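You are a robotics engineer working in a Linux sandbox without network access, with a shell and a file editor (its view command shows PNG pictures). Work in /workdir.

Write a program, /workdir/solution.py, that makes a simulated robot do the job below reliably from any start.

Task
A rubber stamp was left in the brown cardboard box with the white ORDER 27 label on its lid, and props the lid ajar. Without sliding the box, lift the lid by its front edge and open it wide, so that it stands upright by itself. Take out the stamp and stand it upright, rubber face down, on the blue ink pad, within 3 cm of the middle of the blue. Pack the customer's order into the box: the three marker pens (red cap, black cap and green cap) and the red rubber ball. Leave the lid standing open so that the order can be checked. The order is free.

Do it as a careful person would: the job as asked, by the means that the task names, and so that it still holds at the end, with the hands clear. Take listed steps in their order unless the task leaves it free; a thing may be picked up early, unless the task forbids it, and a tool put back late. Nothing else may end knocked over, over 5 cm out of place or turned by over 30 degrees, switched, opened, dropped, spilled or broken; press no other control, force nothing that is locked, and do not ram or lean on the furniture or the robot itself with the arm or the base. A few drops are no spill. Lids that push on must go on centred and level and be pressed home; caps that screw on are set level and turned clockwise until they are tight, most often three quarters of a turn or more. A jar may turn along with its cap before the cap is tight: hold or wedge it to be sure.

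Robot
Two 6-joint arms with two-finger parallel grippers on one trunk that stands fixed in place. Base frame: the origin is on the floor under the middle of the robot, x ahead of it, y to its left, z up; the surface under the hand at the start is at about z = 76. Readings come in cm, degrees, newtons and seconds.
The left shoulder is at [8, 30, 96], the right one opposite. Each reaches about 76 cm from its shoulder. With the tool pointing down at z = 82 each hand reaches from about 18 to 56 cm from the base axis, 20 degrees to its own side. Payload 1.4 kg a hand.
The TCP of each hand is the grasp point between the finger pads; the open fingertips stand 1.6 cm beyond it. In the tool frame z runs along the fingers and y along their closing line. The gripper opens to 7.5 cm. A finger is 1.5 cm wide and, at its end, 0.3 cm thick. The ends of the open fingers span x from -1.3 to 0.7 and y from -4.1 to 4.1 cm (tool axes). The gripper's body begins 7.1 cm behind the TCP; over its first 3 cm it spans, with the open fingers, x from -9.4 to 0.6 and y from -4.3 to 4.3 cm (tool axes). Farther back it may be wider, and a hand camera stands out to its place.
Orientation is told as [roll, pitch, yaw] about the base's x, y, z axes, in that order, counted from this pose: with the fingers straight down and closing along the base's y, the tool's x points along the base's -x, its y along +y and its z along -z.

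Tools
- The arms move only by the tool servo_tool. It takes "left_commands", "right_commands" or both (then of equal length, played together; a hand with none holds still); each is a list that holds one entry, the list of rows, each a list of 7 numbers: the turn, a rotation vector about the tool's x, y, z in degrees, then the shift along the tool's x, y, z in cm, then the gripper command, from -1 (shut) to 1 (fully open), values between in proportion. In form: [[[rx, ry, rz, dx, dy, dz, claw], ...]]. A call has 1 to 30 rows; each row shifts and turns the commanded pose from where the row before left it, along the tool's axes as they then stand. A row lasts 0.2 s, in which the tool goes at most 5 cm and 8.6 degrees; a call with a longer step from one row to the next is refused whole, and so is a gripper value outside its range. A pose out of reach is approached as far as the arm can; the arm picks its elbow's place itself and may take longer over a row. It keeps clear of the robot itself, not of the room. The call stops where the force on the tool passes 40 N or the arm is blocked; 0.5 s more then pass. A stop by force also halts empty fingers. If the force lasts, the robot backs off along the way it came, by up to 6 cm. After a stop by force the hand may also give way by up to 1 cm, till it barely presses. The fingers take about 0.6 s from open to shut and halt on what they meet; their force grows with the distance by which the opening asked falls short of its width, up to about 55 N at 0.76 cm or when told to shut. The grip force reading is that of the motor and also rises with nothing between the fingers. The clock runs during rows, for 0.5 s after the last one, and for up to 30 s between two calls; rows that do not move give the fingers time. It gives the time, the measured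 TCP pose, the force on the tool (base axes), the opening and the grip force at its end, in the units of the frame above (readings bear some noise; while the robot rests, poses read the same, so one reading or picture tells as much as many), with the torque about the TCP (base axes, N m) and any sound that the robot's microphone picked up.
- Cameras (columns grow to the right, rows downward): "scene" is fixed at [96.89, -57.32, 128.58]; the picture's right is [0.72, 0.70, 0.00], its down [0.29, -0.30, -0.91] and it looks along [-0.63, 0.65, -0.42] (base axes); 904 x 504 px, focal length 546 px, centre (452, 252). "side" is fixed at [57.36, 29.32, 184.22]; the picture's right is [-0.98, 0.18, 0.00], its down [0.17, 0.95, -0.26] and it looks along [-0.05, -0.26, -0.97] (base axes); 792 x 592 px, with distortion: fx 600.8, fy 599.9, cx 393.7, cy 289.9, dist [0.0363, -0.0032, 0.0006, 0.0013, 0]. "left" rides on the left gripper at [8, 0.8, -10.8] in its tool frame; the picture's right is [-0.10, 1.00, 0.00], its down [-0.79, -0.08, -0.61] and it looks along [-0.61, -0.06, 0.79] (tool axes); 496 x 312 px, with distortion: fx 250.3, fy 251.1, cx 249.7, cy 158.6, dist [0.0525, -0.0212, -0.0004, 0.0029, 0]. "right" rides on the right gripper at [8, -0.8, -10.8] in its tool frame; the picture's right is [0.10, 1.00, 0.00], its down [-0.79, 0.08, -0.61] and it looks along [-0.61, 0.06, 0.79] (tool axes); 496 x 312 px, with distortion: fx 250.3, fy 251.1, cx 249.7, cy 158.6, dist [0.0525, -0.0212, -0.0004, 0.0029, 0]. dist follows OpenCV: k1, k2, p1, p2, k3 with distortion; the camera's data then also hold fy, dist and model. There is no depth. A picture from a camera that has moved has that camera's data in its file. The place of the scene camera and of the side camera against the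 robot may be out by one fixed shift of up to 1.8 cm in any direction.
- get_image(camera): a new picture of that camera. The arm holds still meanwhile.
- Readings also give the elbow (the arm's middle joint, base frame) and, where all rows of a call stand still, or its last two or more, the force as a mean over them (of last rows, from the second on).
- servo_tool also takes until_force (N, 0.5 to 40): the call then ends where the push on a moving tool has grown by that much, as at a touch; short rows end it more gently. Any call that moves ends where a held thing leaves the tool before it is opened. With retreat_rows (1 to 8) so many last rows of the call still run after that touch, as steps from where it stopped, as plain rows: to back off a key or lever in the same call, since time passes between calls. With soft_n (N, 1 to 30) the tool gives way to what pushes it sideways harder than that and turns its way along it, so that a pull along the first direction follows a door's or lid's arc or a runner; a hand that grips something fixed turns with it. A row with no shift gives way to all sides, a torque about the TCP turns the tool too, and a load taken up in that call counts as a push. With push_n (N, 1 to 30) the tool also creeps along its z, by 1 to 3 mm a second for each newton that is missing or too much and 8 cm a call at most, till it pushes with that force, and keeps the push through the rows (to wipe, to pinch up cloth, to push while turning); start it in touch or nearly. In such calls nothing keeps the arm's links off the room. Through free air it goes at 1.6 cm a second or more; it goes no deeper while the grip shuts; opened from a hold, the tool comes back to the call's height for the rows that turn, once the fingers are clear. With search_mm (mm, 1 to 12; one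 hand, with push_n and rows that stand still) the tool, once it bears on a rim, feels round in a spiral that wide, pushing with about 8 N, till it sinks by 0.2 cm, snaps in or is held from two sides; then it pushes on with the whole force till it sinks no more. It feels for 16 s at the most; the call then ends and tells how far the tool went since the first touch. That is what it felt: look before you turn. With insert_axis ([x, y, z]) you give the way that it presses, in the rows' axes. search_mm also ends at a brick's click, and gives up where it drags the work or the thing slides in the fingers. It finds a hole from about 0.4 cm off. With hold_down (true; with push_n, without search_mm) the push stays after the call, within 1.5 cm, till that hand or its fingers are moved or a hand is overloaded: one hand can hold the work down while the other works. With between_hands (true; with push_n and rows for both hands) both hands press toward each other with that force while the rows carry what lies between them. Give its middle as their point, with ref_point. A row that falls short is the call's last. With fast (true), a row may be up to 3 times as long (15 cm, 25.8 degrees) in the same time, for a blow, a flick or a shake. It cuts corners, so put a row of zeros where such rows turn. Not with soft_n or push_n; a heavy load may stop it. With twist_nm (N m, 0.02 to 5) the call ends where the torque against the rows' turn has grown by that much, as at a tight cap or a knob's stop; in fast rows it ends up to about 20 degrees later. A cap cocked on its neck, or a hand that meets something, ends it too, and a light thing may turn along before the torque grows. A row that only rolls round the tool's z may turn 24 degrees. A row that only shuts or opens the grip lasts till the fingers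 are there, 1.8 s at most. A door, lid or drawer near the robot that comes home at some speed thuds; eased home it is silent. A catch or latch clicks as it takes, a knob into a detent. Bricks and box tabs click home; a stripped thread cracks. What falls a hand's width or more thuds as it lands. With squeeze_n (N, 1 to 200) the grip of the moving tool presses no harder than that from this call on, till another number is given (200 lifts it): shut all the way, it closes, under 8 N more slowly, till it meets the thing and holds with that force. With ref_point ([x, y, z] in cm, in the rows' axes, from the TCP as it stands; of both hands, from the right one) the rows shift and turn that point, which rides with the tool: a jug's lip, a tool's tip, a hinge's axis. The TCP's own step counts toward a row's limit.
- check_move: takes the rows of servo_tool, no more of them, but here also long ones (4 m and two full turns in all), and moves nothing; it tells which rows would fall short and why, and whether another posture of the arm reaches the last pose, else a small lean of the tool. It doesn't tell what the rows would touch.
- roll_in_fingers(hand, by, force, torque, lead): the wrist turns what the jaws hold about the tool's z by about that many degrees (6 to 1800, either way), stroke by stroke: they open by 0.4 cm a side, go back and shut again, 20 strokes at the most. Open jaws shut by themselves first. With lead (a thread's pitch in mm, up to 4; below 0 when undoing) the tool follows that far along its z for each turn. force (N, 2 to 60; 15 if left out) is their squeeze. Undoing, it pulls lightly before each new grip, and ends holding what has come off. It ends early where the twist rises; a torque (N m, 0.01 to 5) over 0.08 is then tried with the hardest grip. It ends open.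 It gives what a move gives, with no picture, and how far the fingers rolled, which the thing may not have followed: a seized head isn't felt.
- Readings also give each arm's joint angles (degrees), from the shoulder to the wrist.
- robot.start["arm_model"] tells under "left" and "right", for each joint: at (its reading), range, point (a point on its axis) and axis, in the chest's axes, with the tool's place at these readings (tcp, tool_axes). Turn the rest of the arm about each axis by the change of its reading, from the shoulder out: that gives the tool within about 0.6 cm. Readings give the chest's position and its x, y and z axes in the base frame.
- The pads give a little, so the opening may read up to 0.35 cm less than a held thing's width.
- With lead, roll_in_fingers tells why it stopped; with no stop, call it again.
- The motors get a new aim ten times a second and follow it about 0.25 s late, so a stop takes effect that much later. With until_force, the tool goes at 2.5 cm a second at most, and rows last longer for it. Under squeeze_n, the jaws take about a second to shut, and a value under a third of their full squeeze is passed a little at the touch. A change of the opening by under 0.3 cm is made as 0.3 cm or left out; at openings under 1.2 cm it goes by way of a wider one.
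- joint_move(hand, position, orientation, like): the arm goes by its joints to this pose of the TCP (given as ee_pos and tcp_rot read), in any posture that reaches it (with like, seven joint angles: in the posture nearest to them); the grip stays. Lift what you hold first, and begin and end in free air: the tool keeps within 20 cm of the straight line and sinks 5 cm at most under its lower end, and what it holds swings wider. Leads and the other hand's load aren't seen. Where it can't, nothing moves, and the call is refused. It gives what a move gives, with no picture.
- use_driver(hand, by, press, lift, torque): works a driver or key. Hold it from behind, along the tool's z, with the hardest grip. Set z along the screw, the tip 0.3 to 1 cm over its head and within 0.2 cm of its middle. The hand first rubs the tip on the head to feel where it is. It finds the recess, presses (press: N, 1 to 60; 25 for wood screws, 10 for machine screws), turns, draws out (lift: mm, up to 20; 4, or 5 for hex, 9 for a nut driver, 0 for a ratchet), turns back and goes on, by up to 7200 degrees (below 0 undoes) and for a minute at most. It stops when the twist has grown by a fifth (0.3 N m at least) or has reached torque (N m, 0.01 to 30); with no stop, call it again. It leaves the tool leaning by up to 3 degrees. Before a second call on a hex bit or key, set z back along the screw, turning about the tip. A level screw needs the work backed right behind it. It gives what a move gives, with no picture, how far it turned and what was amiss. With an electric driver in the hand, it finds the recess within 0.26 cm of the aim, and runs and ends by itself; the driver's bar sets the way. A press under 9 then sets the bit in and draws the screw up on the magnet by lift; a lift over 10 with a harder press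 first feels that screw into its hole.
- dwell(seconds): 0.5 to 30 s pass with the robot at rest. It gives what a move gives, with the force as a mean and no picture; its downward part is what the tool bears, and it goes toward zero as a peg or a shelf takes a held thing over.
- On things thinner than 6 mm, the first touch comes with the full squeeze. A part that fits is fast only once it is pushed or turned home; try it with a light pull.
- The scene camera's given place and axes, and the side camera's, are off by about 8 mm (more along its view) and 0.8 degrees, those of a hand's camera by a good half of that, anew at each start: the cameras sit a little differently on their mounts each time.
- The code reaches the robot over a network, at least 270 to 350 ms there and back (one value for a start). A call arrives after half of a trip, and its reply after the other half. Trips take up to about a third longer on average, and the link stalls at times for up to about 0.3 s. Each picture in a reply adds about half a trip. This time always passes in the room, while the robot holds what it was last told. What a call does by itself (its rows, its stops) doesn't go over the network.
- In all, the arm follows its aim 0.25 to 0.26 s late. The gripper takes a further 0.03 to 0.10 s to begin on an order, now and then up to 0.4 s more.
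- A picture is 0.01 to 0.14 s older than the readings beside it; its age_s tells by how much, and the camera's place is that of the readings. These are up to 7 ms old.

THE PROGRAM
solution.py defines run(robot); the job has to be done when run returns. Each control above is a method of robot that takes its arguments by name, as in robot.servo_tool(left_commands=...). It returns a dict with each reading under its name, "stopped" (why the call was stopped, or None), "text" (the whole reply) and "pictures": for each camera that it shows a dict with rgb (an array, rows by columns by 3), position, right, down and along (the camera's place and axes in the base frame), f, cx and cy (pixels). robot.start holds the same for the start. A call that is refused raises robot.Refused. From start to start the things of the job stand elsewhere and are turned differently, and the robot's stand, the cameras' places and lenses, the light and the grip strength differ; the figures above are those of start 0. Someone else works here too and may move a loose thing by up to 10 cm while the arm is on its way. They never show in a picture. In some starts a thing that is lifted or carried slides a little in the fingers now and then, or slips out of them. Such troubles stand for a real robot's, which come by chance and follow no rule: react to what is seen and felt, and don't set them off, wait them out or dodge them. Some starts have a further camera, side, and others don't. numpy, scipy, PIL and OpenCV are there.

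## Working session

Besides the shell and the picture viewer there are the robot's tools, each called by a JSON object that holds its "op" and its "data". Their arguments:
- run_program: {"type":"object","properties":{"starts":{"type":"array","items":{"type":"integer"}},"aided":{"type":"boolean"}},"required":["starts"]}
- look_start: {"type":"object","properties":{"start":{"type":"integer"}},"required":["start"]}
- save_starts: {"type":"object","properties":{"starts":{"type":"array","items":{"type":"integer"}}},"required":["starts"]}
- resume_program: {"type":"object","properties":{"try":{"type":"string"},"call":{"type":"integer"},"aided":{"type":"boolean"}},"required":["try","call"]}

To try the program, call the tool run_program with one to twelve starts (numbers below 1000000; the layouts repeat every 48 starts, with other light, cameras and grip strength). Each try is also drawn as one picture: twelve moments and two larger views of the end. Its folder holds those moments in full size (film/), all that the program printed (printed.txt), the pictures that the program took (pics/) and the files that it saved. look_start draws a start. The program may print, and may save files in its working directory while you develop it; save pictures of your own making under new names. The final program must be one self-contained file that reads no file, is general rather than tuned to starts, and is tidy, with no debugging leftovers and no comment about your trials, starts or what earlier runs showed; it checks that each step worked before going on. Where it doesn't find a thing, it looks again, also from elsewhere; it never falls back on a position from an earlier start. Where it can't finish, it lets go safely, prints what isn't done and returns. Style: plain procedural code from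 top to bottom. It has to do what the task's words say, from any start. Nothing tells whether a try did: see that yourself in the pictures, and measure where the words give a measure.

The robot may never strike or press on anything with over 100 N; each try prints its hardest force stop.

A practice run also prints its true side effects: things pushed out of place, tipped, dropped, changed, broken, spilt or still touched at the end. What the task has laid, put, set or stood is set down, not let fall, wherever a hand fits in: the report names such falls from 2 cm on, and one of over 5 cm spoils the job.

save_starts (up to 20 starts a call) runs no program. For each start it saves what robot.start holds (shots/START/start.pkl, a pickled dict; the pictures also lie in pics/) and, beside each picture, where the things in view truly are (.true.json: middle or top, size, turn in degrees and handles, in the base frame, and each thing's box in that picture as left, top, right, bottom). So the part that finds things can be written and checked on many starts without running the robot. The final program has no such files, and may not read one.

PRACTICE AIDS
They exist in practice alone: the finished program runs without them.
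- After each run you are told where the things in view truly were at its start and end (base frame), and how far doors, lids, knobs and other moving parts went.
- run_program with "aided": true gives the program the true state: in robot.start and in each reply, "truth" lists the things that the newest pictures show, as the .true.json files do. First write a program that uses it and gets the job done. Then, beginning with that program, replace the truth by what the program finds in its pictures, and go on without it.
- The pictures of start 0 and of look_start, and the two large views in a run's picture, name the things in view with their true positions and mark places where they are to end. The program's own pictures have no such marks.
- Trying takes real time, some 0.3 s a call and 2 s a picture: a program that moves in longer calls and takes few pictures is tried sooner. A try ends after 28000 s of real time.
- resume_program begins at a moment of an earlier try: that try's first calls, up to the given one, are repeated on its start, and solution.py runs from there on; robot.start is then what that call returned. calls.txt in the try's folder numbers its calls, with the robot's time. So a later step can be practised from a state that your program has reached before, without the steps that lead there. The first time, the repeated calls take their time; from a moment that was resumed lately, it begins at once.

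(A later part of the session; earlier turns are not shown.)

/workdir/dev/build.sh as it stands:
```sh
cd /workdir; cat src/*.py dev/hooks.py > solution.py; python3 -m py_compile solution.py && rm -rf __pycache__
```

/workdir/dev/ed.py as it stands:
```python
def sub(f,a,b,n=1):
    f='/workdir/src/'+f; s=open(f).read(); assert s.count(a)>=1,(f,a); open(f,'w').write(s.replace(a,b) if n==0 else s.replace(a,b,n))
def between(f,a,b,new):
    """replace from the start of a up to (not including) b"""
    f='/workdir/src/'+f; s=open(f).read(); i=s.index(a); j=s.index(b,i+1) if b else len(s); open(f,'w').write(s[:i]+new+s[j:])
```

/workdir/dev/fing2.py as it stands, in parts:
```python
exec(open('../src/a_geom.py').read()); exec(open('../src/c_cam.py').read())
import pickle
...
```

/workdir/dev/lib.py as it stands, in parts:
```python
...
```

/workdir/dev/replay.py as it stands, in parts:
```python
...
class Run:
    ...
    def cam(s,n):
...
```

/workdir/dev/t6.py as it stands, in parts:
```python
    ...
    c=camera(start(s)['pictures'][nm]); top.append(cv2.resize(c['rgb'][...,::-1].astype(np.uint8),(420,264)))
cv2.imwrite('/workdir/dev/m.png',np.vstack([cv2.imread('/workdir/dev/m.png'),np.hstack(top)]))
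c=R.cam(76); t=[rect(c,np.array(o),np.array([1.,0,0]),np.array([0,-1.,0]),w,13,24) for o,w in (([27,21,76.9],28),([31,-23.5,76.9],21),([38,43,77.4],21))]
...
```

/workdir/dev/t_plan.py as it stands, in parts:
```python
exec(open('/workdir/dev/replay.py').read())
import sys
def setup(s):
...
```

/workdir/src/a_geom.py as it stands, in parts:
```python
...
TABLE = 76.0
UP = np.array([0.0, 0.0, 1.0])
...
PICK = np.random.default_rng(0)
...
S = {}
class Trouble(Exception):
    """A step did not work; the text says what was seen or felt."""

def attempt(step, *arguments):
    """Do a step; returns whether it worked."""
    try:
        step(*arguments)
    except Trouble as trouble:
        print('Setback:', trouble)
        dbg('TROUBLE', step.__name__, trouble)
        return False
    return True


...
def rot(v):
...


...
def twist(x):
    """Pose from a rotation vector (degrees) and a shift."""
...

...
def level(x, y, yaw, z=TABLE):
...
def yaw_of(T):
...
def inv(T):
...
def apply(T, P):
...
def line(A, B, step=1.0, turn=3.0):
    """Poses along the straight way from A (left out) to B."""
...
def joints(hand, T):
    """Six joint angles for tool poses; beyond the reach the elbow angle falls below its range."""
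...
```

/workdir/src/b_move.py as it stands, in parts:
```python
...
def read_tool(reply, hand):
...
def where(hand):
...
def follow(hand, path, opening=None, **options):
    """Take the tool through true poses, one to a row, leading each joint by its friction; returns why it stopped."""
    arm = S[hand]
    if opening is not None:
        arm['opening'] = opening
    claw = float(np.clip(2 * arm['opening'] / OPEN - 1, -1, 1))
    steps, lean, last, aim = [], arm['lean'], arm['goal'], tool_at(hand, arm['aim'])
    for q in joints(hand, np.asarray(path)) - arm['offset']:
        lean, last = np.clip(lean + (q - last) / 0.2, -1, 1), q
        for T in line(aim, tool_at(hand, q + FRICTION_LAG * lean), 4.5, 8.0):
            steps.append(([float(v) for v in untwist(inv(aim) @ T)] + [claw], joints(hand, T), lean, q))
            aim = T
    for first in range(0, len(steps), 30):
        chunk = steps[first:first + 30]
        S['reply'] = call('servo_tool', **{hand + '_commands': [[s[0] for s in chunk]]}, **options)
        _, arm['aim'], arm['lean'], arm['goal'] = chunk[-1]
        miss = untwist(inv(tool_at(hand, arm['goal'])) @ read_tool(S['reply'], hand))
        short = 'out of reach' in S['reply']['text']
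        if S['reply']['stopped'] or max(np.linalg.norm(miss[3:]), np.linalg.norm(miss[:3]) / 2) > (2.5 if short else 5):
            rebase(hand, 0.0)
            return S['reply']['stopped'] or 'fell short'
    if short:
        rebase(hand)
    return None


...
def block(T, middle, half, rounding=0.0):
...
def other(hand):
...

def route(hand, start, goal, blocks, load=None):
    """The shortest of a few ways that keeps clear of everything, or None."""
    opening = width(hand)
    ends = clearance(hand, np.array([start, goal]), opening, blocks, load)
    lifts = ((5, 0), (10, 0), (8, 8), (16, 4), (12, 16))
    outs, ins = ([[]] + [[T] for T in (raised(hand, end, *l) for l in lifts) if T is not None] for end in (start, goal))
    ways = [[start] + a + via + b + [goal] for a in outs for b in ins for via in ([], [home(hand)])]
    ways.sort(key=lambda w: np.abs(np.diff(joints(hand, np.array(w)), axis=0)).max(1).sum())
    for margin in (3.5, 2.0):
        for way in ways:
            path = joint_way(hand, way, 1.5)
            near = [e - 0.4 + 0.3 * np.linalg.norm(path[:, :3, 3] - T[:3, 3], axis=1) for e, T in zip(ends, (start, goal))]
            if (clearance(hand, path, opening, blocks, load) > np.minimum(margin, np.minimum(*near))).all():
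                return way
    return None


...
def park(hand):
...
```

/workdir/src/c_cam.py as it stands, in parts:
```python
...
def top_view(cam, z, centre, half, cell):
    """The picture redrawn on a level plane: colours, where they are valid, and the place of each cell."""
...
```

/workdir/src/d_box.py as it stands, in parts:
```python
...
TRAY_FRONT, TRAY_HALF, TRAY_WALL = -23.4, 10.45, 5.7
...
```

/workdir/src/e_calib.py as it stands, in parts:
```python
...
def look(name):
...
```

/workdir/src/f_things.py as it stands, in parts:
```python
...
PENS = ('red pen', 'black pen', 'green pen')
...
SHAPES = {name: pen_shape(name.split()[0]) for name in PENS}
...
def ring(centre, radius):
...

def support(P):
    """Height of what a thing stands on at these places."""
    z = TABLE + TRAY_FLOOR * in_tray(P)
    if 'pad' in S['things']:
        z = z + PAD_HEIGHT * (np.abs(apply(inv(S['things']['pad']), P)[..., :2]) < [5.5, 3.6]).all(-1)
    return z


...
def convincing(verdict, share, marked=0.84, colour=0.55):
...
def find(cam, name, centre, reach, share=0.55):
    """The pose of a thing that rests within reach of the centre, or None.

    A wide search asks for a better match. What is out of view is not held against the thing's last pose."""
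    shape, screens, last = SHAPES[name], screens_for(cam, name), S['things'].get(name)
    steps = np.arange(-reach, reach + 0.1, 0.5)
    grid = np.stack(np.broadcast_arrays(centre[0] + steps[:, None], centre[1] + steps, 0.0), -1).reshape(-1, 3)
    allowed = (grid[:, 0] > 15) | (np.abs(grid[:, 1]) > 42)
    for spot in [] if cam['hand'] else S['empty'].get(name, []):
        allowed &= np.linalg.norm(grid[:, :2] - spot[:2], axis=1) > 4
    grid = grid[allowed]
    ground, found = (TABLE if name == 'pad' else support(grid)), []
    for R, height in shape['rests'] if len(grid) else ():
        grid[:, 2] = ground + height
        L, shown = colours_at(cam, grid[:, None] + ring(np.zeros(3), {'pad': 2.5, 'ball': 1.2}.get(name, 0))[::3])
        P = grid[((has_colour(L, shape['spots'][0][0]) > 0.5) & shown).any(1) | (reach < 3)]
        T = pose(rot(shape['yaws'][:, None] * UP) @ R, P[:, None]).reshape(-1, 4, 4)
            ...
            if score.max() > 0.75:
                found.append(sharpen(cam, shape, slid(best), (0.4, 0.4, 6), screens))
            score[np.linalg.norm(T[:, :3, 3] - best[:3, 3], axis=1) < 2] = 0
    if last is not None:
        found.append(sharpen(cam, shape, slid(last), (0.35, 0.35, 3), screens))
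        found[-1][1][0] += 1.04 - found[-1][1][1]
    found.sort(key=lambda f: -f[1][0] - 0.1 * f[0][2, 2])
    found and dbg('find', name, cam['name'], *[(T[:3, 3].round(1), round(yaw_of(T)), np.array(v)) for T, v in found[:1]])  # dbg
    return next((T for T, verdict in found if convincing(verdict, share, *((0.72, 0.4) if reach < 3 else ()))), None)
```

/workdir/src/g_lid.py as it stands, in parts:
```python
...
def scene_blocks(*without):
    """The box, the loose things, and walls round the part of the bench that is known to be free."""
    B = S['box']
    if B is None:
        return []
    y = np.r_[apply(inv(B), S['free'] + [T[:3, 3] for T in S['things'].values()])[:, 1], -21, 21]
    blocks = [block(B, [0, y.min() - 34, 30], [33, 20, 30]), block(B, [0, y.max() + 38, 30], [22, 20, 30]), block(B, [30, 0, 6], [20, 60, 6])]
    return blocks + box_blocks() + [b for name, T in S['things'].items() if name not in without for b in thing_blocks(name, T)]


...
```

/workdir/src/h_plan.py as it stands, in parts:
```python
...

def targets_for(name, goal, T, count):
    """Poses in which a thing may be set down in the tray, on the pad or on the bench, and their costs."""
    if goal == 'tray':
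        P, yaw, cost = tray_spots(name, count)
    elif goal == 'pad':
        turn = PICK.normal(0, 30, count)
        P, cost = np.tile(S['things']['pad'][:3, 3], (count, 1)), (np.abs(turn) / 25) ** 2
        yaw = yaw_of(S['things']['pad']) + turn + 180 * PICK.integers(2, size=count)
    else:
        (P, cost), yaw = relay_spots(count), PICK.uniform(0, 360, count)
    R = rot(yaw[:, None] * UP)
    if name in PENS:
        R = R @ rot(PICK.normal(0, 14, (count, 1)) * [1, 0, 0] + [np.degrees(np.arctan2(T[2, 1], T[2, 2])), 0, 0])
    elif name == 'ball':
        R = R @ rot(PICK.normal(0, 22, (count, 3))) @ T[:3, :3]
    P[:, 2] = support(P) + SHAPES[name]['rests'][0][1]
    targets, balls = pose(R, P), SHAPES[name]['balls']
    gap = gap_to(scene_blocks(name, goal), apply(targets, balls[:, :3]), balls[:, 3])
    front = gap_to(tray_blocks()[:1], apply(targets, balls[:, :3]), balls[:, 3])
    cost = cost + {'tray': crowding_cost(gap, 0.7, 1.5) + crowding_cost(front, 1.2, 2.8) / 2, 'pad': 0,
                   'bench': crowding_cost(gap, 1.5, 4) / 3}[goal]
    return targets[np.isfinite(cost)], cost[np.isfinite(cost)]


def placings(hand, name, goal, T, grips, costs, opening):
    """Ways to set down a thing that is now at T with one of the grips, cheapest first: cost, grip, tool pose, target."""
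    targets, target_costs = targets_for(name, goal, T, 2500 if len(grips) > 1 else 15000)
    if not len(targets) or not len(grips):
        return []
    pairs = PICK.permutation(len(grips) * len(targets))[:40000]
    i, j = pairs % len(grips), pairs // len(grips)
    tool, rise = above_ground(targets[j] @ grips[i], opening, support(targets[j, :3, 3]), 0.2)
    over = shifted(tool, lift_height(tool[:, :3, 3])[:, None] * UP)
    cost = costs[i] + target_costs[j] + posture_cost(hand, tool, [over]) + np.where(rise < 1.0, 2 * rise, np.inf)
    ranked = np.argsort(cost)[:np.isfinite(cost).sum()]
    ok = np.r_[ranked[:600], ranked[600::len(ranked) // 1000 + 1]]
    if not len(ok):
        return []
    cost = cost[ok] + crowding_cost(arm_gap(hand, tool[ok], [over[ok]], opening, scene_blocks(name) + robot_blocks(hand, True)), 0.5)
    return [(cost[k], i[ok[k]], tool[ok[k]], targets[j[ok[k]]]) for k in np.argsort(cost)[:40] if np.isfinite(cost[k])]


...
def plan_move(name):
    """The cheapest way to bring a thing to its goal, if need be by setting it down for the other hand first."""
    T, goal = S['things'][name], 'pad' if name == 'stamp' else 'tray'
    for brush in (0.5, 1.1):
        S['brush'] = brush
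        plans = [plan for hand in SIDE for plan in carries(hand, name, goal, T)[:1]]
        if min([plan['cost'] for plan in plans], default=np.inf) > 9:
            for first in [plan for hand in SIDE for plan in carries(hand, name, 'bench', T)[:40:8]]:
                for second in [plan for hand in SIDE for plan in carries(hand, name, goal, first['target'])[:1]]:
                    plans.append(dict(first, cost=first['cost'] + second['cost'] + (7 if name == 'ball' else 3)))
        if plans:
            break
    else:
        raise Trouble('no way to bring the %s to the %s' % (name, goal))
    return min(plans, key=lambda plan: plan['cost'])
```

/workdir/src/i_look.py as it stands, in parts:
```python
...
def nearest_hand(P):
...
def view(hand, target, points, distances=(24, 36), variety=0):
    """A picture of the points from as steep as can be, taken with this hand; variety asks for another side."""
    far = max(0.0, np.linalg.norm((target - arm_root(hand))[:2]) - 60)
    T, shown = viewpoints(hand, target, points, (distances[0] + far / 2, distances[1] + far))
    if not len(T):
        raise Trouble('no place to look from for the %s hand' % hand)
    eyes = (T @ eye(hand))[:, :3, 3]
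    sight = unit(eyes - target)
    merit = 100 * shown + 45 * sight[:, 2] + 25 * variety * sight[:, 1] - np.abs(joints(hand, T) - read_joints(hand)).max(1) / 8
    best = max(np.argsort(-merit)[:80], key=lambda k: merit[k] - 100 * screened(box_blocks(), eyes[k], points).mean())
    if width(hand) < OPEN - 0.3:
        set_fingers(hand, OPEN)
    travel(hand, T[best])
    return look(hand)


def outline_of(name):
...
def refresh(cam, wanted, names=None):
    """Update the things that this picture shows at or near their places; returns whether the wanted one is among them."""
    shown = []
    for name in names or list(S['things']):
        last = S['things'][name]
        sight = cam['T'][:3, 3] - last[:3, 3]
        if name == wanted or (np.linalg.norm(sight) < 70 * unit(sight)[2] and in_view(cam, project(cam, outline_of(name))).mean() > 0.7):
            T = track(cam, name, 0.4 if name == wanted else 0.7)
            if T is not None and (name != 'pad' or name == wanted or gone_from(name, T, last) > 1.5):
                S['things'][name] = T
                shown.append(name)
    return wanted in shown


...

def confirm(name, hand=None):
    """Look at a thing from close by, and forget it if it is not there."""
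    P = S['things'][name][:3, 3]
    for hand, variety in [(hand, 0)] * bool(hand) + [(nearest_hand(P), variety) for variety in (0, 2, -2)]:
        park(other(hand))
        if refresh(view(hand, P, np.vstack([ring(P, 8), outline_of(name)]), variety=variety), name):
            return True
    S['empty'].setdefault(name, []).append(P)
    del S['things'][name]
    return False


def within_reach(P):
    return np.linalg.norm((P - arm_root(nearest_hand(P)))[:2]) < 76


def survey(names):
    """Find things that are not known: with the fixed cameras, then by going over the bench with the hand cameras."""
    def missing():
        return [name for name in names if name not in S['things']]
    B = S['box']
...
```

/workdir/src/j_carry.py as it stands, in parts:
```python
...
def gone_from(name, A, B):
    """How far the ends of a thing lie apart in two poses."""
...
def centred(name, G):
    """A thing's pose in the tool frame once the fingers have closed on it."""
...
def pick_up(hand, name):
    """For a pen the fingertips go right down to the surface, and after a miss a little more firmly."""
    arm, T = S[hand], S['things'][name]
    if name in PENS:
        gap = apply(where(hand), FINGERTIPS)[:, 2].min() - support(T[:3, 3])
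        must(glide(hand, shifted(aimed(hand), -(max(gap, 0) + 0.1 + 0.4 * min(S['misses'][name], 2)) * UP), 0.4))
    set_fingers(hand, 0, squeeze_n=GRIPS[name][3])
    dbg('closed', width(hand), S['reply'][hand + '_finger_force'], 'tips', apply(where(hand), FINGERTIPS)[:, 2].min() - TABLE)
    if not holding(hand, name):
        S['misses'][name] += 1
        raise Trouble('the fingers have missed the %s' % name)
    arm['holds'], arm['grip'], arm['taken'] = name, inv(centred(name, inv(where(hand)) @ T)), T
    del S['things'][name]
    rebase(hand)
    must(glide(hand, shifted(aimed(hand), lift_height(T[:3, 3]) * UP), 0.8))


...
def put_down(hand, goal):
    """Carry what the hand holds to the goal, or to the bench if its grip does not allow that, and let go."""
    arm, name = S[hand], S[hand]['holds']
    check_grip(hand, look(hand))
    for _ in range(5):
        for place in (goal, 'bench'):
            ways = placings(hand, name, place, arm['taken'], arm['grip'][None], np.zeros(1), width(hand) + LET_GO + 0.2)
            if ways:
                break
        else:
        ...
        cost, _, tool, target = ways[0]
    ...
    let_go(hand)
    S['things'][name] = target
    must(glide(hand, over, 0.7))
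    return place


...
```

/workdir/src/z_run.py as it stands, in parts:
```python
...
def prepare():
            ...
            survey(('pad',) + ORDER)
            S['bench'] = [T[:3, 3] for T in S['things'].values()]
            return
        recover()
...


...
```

```bash
cd /workdir; cat dev/t_plan.py | head -30; cat > /tmp/a.py <<'E'
exec(open('/workdir/dev/t_plan.py').read().split("if __name__")[0])
rows={}
for s in range(48):
    setup(s)
    for n,T in S['things'].items(): rows.setdefault(n,[]).append((inv(S['box'])@T)[:2,3])
for n,r in rows.items(): print(n,np.min(r,0).round(1),np.max(r,0).round(1))
E
python /tmp/a.py; cat > /tmp/b.py <<'E'
exec(open('/workdir/dev/replay.py').read())
import glob,os
R=Run('019_start113'); c=R.cam(224); B=S['box']
im,ok,P=top_view(c,TABLE,apply(B,[-15,15,0]),60,0.15); im=(im*ok[...,None])[::-1,::-1,::-1].clip(0,255).astype(np.uint8).copy()
for x in (-44,-40,-36):
    r=int(len(im)/2-(x+15)/0.15); cv2.line(im,(0,r),(100,r),(0,255,0),1); cv2.putText(im,str(x),(102,r),0,.4,(0,255,255))
cv2.imwrite('/workdir/dev/m.png',im)
for d in sorted(glob.glob('/workdir/runs/019_*')):
    R=Run(os.path.basename(d)); R.cam(sorted(R.states)[20]); rep=R.st; held=None; out=[]
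    for i,(n,k,o) in enumerate(R.L):
        if n=='servo_tool':
            h='left' if 'left_commands' in k else 'right'; rows=k[h+'_commands'][0]
            if rows[0][6]==-1 and rep[h+'_width']>1 and len(rows)>12:
                T=read_tool(rep,h); P=[]
                for r in rows: T=T@twist(np.array(r[:6])); P.append((inv(S['box'])@T)[:3,3])
                P=np.array(P); out.append('%.1f:x%.0f,z%.0f'%(rep[h+'_width'],P[:,0].min(),P[:,2].max()))
        if 'left_width' in o: rep=o
    print(os.path.basename(d),*out)
E
python /tmp/b.py
```

```text
exec(open('/workdir/dev/replay.py').read())
import sys
def setup(s):
    st=start(s); take_over(Fake(st)); B=S['box']=box_truth(truth(s)); tr=S['things']
    for t in truth(s):
        if t['name']=='marker pen':
            y=apply(inv(B),t['centre'])[1]; tr[('green' if y<0 else 'red' if y<23 else 'black')+' pen']=level(*t['centre'][:2],t['yaw'],76.9)
        if t['name']=='rubber ball': tr['ball']=level(*t['centre'][:2],0,78.25)
        if t['name']=='ink pad' and 'top' in t: tr['pad']=level(*t['top'][:2],t['yaw'],77.45)
    S['bench']=[T[:3,3] for T in tr.values()]
    S['reply']=dict(st)
    for h in SIDE: S['reply'][h+'_ee_pos']=home(h)[:3,3]; S['reply'][h+'_tcp_rot']=[0,-10,0]
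    return B
def tilt(T): return round(np.degrees(np.arccos(-T[2,2])))
if __name__=='__main__':
  for s in [int(a) for a in sys.argv[1:]]:
    B=setup(s); t0=time.time(); o=f'{s} {B[:2,3].round()} '
    o+=str(plan_hook(7.7)[1:]).replace('np.float64','')+'\n   '
    S['lid']=86; S['things']['stamp']=B@level(-12.6,0,-90,6.3)
    for name in ('stamp','ball')+PENS:
        for k in range(3):
            try: p=plan_move(name)
            except Trouble as e: o+=f'FAIL {name}; '; S['things'].pop(name); break
            S['things'][name]=p['target']; Q=inv(B)@p['target']
            o+=f"{name[:3]} {p['hand'][0]} {p['goal'][:1]} c{p['cost']:.1f} t{tilt(p['grasp'])} ({Q[0,3]:.0f},{Q[1,3]:.0f},{yaw_of(Q):.0f}); "
            if p['goal']!='bench': break
    print(o,'%.0fs'%(time.time()-t0),flush=True)
pad [-33.6  39.5] [-16.1  55.6]
red pen [-29.6  22. ] [-29.6  22. ]
black pen [-19.7  23.9] [-19.6  24. ]
green pen [-25.7 -20. ] [-25.6 -20. ]
ball [-37.  27.] [-19.9  46.1]
019_start100 3.0:x-13,z16 3.0:x-13,z23 3.0:x-28,z13 4.1:x-27,z20 4.1:x-12,z10 1.6:x-29,z19 1.6:x-13,z10 1.6:x-25,z14 1.6:x-15,z9 1.6:x-28,z17 1.6:x-17,z10
019_start112 3.0:x-12,z17 3.0:x-18,z24 3.0:x-27,z14 4.0:x-29,z15 4.0:x-14,z10 1.6:x-30,z15 1.6:x-14,z9 1.9:x-20,z15 1.9:x-15,z11 1.6:x-29,z17 1.6:x-19,z10
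019_start113 3.0:x-12,z16 3.0:x-19,z21 3.0:x-25,z14 4.1:x-28,z19 4.1:x-17,z10 1.6:x-29,z19 1.6:x-14,z9 1.6:x-30,z16 1.6:x-16,z10 1.6:x-45,z16
019_start115 3.0:x-13,z16 3.0:x-13,z24 3.0:x-16,z16 4.1:x-36,z18 4.1:x-19,z20 4.1:x-36,z22 4.1:x-31,z21 4.1:x-16,z10 1.6:x-28,z19 1.6:x-11,z9 1.6:x-25,z15 1.6:x-12,z9 1.6:x-26,z22 1.6:x-12,z10
019_start117 3.0:x-12,z16 3.0:x-19,z23 4.0:x-36,z16 4.0:x-10,z12 1.6:x-29,z16 1.6:x-13,z10 1.9:x-20,z16 1.9:x-15,z10 1.6:x-24,z12 1.6:x-14,z11
019_start118 3.0:x-12,z17 3.0:x-18,z24 4.1:x-35,z14 4.1:x-16,z9 1.6:x-29,z18 1.6:x-15,z9 1.6:x-20,z15 1.6:x-16,z9 1.6:x-27,z21 1.6:x-12,z9
019_start51 3.0:x-11,z18 3.0:x-17,z23 4.1:x-33,z15 4.1:x-13,z11 1.6:x-29,z15 1.6:x-15,z9 1.6:x-17,z16 1.6:x-12,z11 1.6:x-30,z17 1.6:x-16,z10
019_start74 3.0:x-14,z15 3.0:x-31,z19 3.0:x-28,z18 4.0:x-37,z13 4.0:x-13,z9 1.6:x-30,z17 1.6:x-16,z8 1.7:x-21,z13 1.7:x-17,z6 1.6:x-30,z16 1.6:x-33,z10 1.6:x-18,z9
019_start87 3.0:x-12,z17 3.0:x-28,z24 3.0:x-30,z26 4.0:x-35,z15 4.0:x-14,z10 1.6:x-29,z16 1.6:x-14,z10 1.9:x-21,z16 1.9:x-13,z10 1.6:x-27,z14 1.6:x-18,z10
019_start93 3.0:x-12,z17 3.0:x-16,z24 3.0:x-32,z16 4.1:x-35,z18 4.1:x-15,z9 1.6:x-33,z15 1.6:x-16,z9 1.9:x-19,z14 1.9:x-16,z12 1.6:x-28,z16 1.6:x-16,z9
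```

View /workdir/dev/m.png

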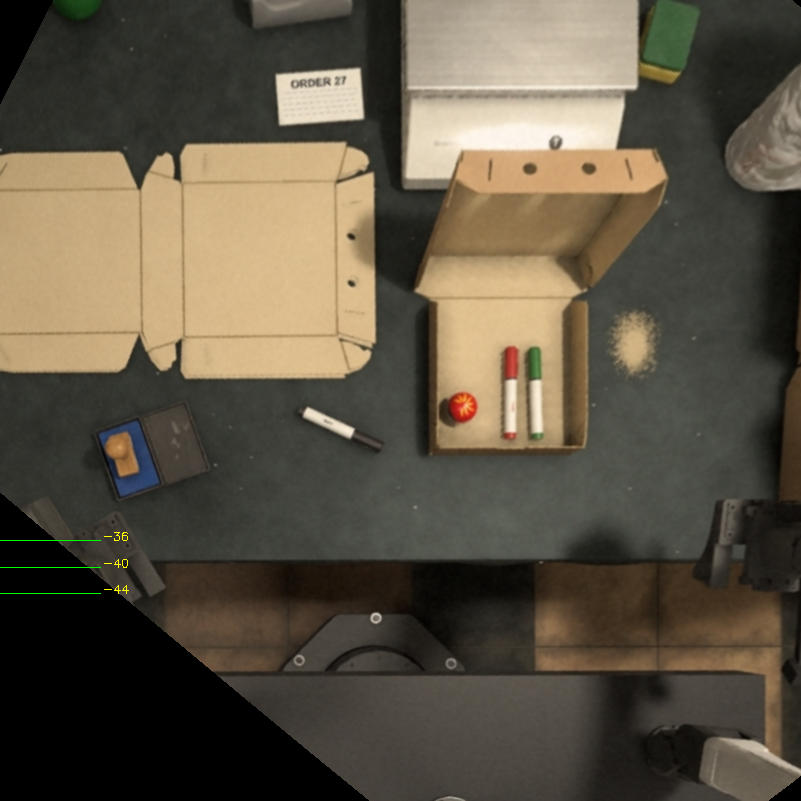

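```bash
cd /workdir; grep -v "find pad\|find stamp\|calib\|find red\|find black" runs/019_start115/out.txt | cut -c1-150 | awk '/plan ball/{f=1} f' | head -24;  grep -h "plan \|place " runs/019_start87/out.txt runs/019_start100/out.txt | cut -c1-120
```

```text
[92 244s] plan ball right tray 4.32 7.0 tilt 27.43
[94 250s] find ball right (([29.4 20.1 78.2]) -14 ([1.68 1.   0.94 1.  ]))
[96 255s] find ball right (([29.4 20.  78.2]) -17 ([1.69 1.   0.95 1.  ]))
[98 259s] find ball right (([29.4 20.  78.2]) -20 ([1.71 1.   0.97 1.  ]))
[99 263s] at [0.02 0.13 0.14]
[100 266s] closed 4.1 19.1 tips 1.05
[102 269s] grip ball 4.1 [-0.2  0.   0. ] [1.43 0.58 1.   1.  ] [1.24 0.54 0.7  1.  ]
[102 269s] place ball tray 2.78 [-152.74  -16.5     7.03    2.34] tilt 8.81
[105 280s] grip ball 4.1 [-0.4  0.   0. ] [1.4  0.54 1.   1.  ] [1.08 0.58 0.4  1.  ]
[105 280s] place ball tray 2.27 [ -3.76 -15.57   6.57   2.34] tilt 33.14
[108 294s] grip ball 4.1 [0. 0. 0.] [1.39 0.54 0.98 1.  ] [1.39 0.54 0.98 1.  ]
[109 294s] tray side 0 [0.05 0.29 0.69] [1.01 0.39 1.   0.59]
[112 303s] down [ 0.08 -0.02 -0.09]
[118 314s] find ball right (([50.8 -3.5 78.4]) -6 ([1.7  1.   0.96 1.  ]))
[122 328s] plan red pen right tray 2.69 4.4 tilt 18.13
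[129 350s] at [0.24 0.16 0.13]
[131 354s] closed 1.59 27.3 tips 0.14
[133 357s] grip red pen 1.59 [-0.2  0.   0. ] [1.28 0.46 0.84 1.  ] [1.14 0.46 0.83 0.8 ]
[133 357s] place red pen tray 0.91 [ -1.06 -10.42  -4.7    0.99] tilt 18.7
[135 364s] grip red pen 1.59 [ 0.2 -0.2 -3. ] [1.34 0.46 1.   0.96] [1.28 0.46 0.85 1.  ]
[136 364s] tray side 0 [ 0.14 -0.02  0.74] [1.44 0.7  0.99 0.91]
[139 372s] down [ 0.1  -0.07  0.05]
[148 392s] find ball left (([50.5 -3.8 78.4]) -2 ([1.74 1.   1.   1.  ]))
[149 400s] plan black pen right tray 7.93 4.4 tilt 26.97
[62 179s] plan stamp right bench 12.08 6.0 tilt 40.56
[71 209s] place stamp bench 5.45 [ 67.86 -27.92  13.2    6.09] tilt 43.21
[87 259s] plan stamp left pad 1.91 6.0 tilt 18.48
[95 280s] place stamp pad 0.96 [173.38 -19.46  40.07   7.54] tilt 18.07
[110 322s] plan ball right tray 8.03 7.0 tilt 48.88
[122 352s] place ball tray 4.38 [ 28.13 -13.68   6.78   2.34] tilt 47.37
[139 396s] plan red pen right tray 4.72 4.4 tilt 34.79
[151 424s] place red pen tray 1.86 [ -3.   -13.76  -4.65   0.99] tilt 34.94
[169 473s] plan black pen right tray 9.93 4.4 tilt 45.43
[181 514s] place black pen tray 5.22 [177.11 -11.4   -0.62   0.99] tilt 46.65
[196 552s] plan green pen right tray 12.05 3.2 tilt 24.72
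[205 576s] place green pen tray 9.91 [ -2.7  -15.28   2.17   0.99] tilt 25.69
[62 171s] plan stamp left pad 5.05 6.0 tilt 63.51
[72 202s] plan stamp left pad 8.13 6.0 tilt 61.39
[80 226s] place stamp pad 2.65 [ 48.09 -27.43  49.9    7.54] tilt 61.21
[83 238s] place stamp pad 2.65 [ 48.1  -27.43  49.9    7.54] tilt 61.21
[100 279s] plan ball right tray 4.05 7.0 tilt 43.96
[110 307s] place ball tray 2.24 [ 48.42 -12.06   6.55   2.34] tilt 25.1
[126 352s] plan red pen right tray 2.02 4.4 tilt 11.03
[132 370s] plan red pen right tray 2.35 4.4 tilt 15.54
[142 391s] place red pen tray 0.99 [ -1.4  -12.4   -1.19   0.99] tilt 15.91
[158 433s] plan black pen right tray 5.62 4.4 tilt 23.48
[170 459s] plan black pen right tray 6.46 4.4 tilt 38.94
[180 479s] place black pen tray 2.75 [-177.65  -12.71   -4.72    0.99] tilt 39.46
[196 520s] plan green pen right tray 5.24 4.4 tilt 6.42
[205 537s] place green pen tray 3.43 [  0.65 -13.73   2.26   0.99] tilt 7.06
```

```bash
cd /workdir; python - <<'E'
exec(open('/workdir/dev/ed.py').read())
sub('f_things.py',"""    allowed = (grid[:, 0] > 15) | (np.abs(grid[:, 1]) > 42)
""","""    allowed = near_box(grid)
""")
sub('f_things.py',"""def support(P):""",'''def near_box(P):
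    """Which places lie in the part of the bench where things are looked for."""
    Q = apply(inv(S['box']), P)[..., :2]
    return ((Q > [-42, -41]) & (Q < [15, 72])).all(-1)


def support(P):''')
sub('f_things.py',"""    return next((T for T, verdict in found if convincing(verdict, share, *((0.72, 0.4) if reach < 3 else ()))), None)
""","""    return next((T for T, verdict in found if convincing(verdict, share, *((0.72, 0.4) if reach < 3 else ()))), None)
""")
between('i_look.py',"def confirm(name, hand=None):","def within_reach(P):",'''def confirm(name, hand=None):
    """Look at a thing from close by, and forget it if it is not there. A new place counts once a second view shows it too."""
    P = S['things'][name][:3, 3]
    for turn, variety in enumerate((0, 2, -2, 0)):
        hand = hand if hand and turn < 2 else nearest_hand(P)
        park(other(hand))
        try:
            cam = view(hand, P, np.vstack([ring(P, 8), outline_of(name)]), variety=variety)
        except NoView:
            continue
        if refresh(cam, name):
            last, P = P, S['things'][name][:3, 3]
            if np.linalg.norm((P - last)[:2]) < 3.5:
                return True
    S['empty'].setdefault(name, []).append(P)
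    del S['things'][name]
    return False


''')
sub('i_look.py',"raise Trouble('no place to look from for the %s hand' % hand)","raise NoView('no place to look from for the %s hand' % hand)")
sub('a_geom.py','''def attempt(step, *arguments):''','''class NoView(Trouble):
    """A hand cannot bring its camera to bear on a place."""


def attempt(step, *arguments):''')
sub('i_look.py',"""            if T is not None and (name != 'pad'""","""            if T is not None and gone_from(name, T, last) < 2.5:
                S['bench'].append(T[:3, 3])
            if T is not None and (name != 'pad'""")
sub('z_run.py',"""            S['bench'] = [T[:3, 3] for T in S['things'].values()]
""","")
sub('g_lid.py',"""    y = np.r_[apply(inv(B), S['free'] + [T[:3, 3] for T in S['things'].values()])[:, 1], -21, 21]
    blocks = [block(B, [0, y.min() - 34, 30], [33, 20, 30]), block(B, [0, y.max() + 38, 30], [22, 20, 30]), block(B, [30, 0, 6], [20, 60, 6])]
""","""    y = np.array([(inv(B) @ T)[1, 3] for T in S['things'].values()])
    free = np.r_[apply(inv(B), S['free'])[:, 1], -21, 21]
    low, high = np.r_[free - 14, y - 9].min(), np.r_[free, y].max() + 18
    blocks = [block(B, [0, low - 20, 30], [33, 20, 30]), block(B, [0, high + 20, 30], [22, 20, 30]), block(B, [30, 0, 6], [20, 60, 6])]
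""")
sub('b_move.py',"""    ways.sort(key=lambda w: np.abs(np.diff(joints(hand, np.array(w)), axis=0)).max(1).sum())
""","""    ways.sort(key=lambda way: way_cost(hand, np.array(way), load is not None))
""")
sub('b_move.py',"""def route(hand, start, goal, blocks, load=None):""",'''def way_cost(hand, stops, loaded):
    """The length of a way in degrees. A load may slip, so it is best kept low and over the bench."""
    length = np.abs(np.diff(joints(hand, stops), axis=0)).max(1).sum()
    if not loaded:
        return length
    x, _, z = apply(inv(S['box']), stops[:, :3, 3]).T
    return length + 15 * (min(x[0], x[-1], TRAY_FRONT - 6) - x.min()).clip(0) + 3 * z.max()


def route(hand, start, goal, blocks, load=None):''')
sub('h_plan.py',"def targets_for(name, goal, T, count):\n    \"\"\"Poses in which a thing may be set down in the tray, on the pad or on the bench, and their costs.\"\"\"",
 "def targets_for(name, goal, T, count, dip):\n    \"\"\"Poses in which a thing may be set down in the tray, on the pad or on the bench, and their costs.\n\n    A pen may go down with one end first, by up to dip degrees.\"\"\"")
sub('h_plan.py',"""    R = rot(yaw[:, None] * UP)
    if name in PENS:
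        R = R @ rot(PICK""","""    R, pitch = rot(yaw[:, None] * UP), PICK.uniform(-dip, dip, count) * (PICK.random(count) < 0.5) * (name in PENS)
    if name in PENS:
        R = R @ rot(pitch[:, None] * [0, 1, 0]) @ rot(PICK""")
sub('h_plan.py',"""    P[:, 2] = support(P) + SHAPES[name]['rests'][0][1]
""","""    P[:, 2] = support(P) + SHAPES[name]['rests'][0][1] + 5.85 * np.abs(np.sin(np.radians(pitch)))
""")
sub('h_plan.py',"""    cost = cost + {'tray'""","""    cost = cost + np.abs(pitch) / 2 + {'tray'""")
sub('h_plan.py',"""    targets, target_costs = targets_for(name, goal, T, 2500 if len(grips) > 1 else 15000)
""","""    targets, target_costs = targets_for(name, goal, T, *((20000, 10) if S[hand]['holds'] else (2500, 0)))
""")
sub('h_plan.py',"""    ranked = np.argsort(cost)[:np.isfinite(cost).sum()]
""","""    cost += np.abs(joints(hand, tool) - joints(hand, T @ grips)[i]).max(1) / 60
    ranked = np.argsort(cost)[:np.isfinite(cost).sum()]
""")
sub('j_carry.py',"placings(hand, name, place, arm['taken'], arm['grip'][None]","placings(hand, name, place, where(hand) @ inv(arm['grip']), arm['grip'][None]")
sub('j_carry.py',"""    arm['holds'], arm['grip'], arm['taken'] = name, inv(centred(name, inv(where(hand)) @ T)), T
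""","""    arm['holds'], arm['grip'] = name, inv(centred(name, inv(where(hand)) @ T))
""")
sub('j_carry.py',"""    S['things'][name] = target
""","""    S['things'][name] = level(*target[:2, 3], yaw_of(target), support(target[:3, 3]) + SHAPES[name]['rests'][0][1])
""")
sub('h_plan.py',"default=np.inf) > 9:","default=np.inf) > 10:")
E
grep -n "taken'" src/*.py; sh dev/build.sh; sed -i "s/S\['reply'\]\[h+'_tcp_rot'\]=\[0,-10,0\]/S['reply'][h+'_tcp_rot']=[0,-10,30*(h=='left')]/" dev/t_plan.py; export OMP_NUM_THREADS=1 OPENBLAS_NUM_THREADS=1; (python dev/t18.py 2 6 8 14 26 39 45 > /tmp/o1 2>&1 &  python dev/t18.py -2 2 4 19 28 36 17 > /tmp/o2 2>&1; wait); cat /tmp/o1 /tmp/o2
```

```text
6 [ 79. -10.] sta r13l2; bal r11(-14,7,-13); red r6(-13,-1,1); bla l19r7(-13,-5,-0); gre r9(-14,2,-1);  32s
8 [79. -5.] sta l10; bal l15(-14,7,62); red r9(-12,-1,-0); bla l16(-14,2,1); gre r8(-14,-5,-3);  17s
14 [ 79. -15.] sta r14l2; bal l22r10(-13,7,-28); red r5(-14,-5,-3); bla r15(-14,2,-2); gre r8(-14,-1,1);  34s
26 [ 79. -15.] sta r13l3; bal r9(-14,7,-47); red r5(-14,-1,1); bla r17(-12,-5,-2); gre r10(-14,2,1);  28s
39 [ 79. -10.] sta r15l3; bal r13(-13,7,-1); red r5(-14,-5,-0); bla l20r7(-14,2,-1); gre r8(-14,-1,-2);  35s
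45 [79. -5.] sta l10; bal r13(-16,7,-37); red r9(-12,-1,-1); bla l20r7(-14,-5,-2); gre r11(-14,2,3);  42s
2 [ 65. -10.] sta l4; bal l8(-17,7,82); red r3(-12,2,-1); bla r6(-13,-5,-1); gre r5(-14,-1,-3);  5s
4 [ 65. -15.] sta l6; bal r4(-11,7,20); red r3(-13,-5,0); bla r5(-13,2,3); gre r5(-10,-1,0);  6s
19 [ 65. -10.] sta l5; bal r4(-15,6,-2); red r3(-13,-5,2); bla r7(-9,2,-0); gre r5(-14,-1,3);  6s
28 [ 49. -58.] sta r5; bal r4(-15,7,11); red r3(-12,-5,-2); bla r3(-8,2,0); gre r5(-14,-1,-2);  4s
36 [65. -5.] sta l4; bal l6(-16,6,-49); red r6(-11,-5,-5); bla l10(-14,-1,-6); gre r8(-12,2,-0);  21s
17 [ 70. -10.] sta l7; bal r6(-10,6,-18); red r4(-13,2,0); bla r11(-12,-5,-1); gre r8(-13,-1,1);  19s
```

```bash
cd /workdir; python - <<'E'
exec(open('/workdir/dev/ed.py').read())
sub('i_look.py','''    """A picture of the points from as steep as can be, taken with this hand; variety asks for another side."""''',
 '''    """A picture of the points from as steep as can be, taken with this hand; variety asks for another side."""''')
sub('i_look.py',"""        try:
            cam = view(hand, P, np.vstack([ring(P, 8), outline_of(name)]), variety=variety)
        except NoView:
            continue
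        if refresh(cam, name):
""","""        cam = view(hand, P, np.vstack([ring(P, 8), outline_of(name)]), variety=variety)
        if refresh(cam, name):
""")
sub('i_look.py',"""    if not len(T):
        raise NoView('no place to look from for the %s hand' % hand)
""","""    if not len(T):
        return look(hand)
""")
sub('a_geom.py','''class NoView(Trouble):
    """A hand cannot bring its camera to bear on a place."""


''','')
E
sh dev/build.sh
```

```text
(no output)
```

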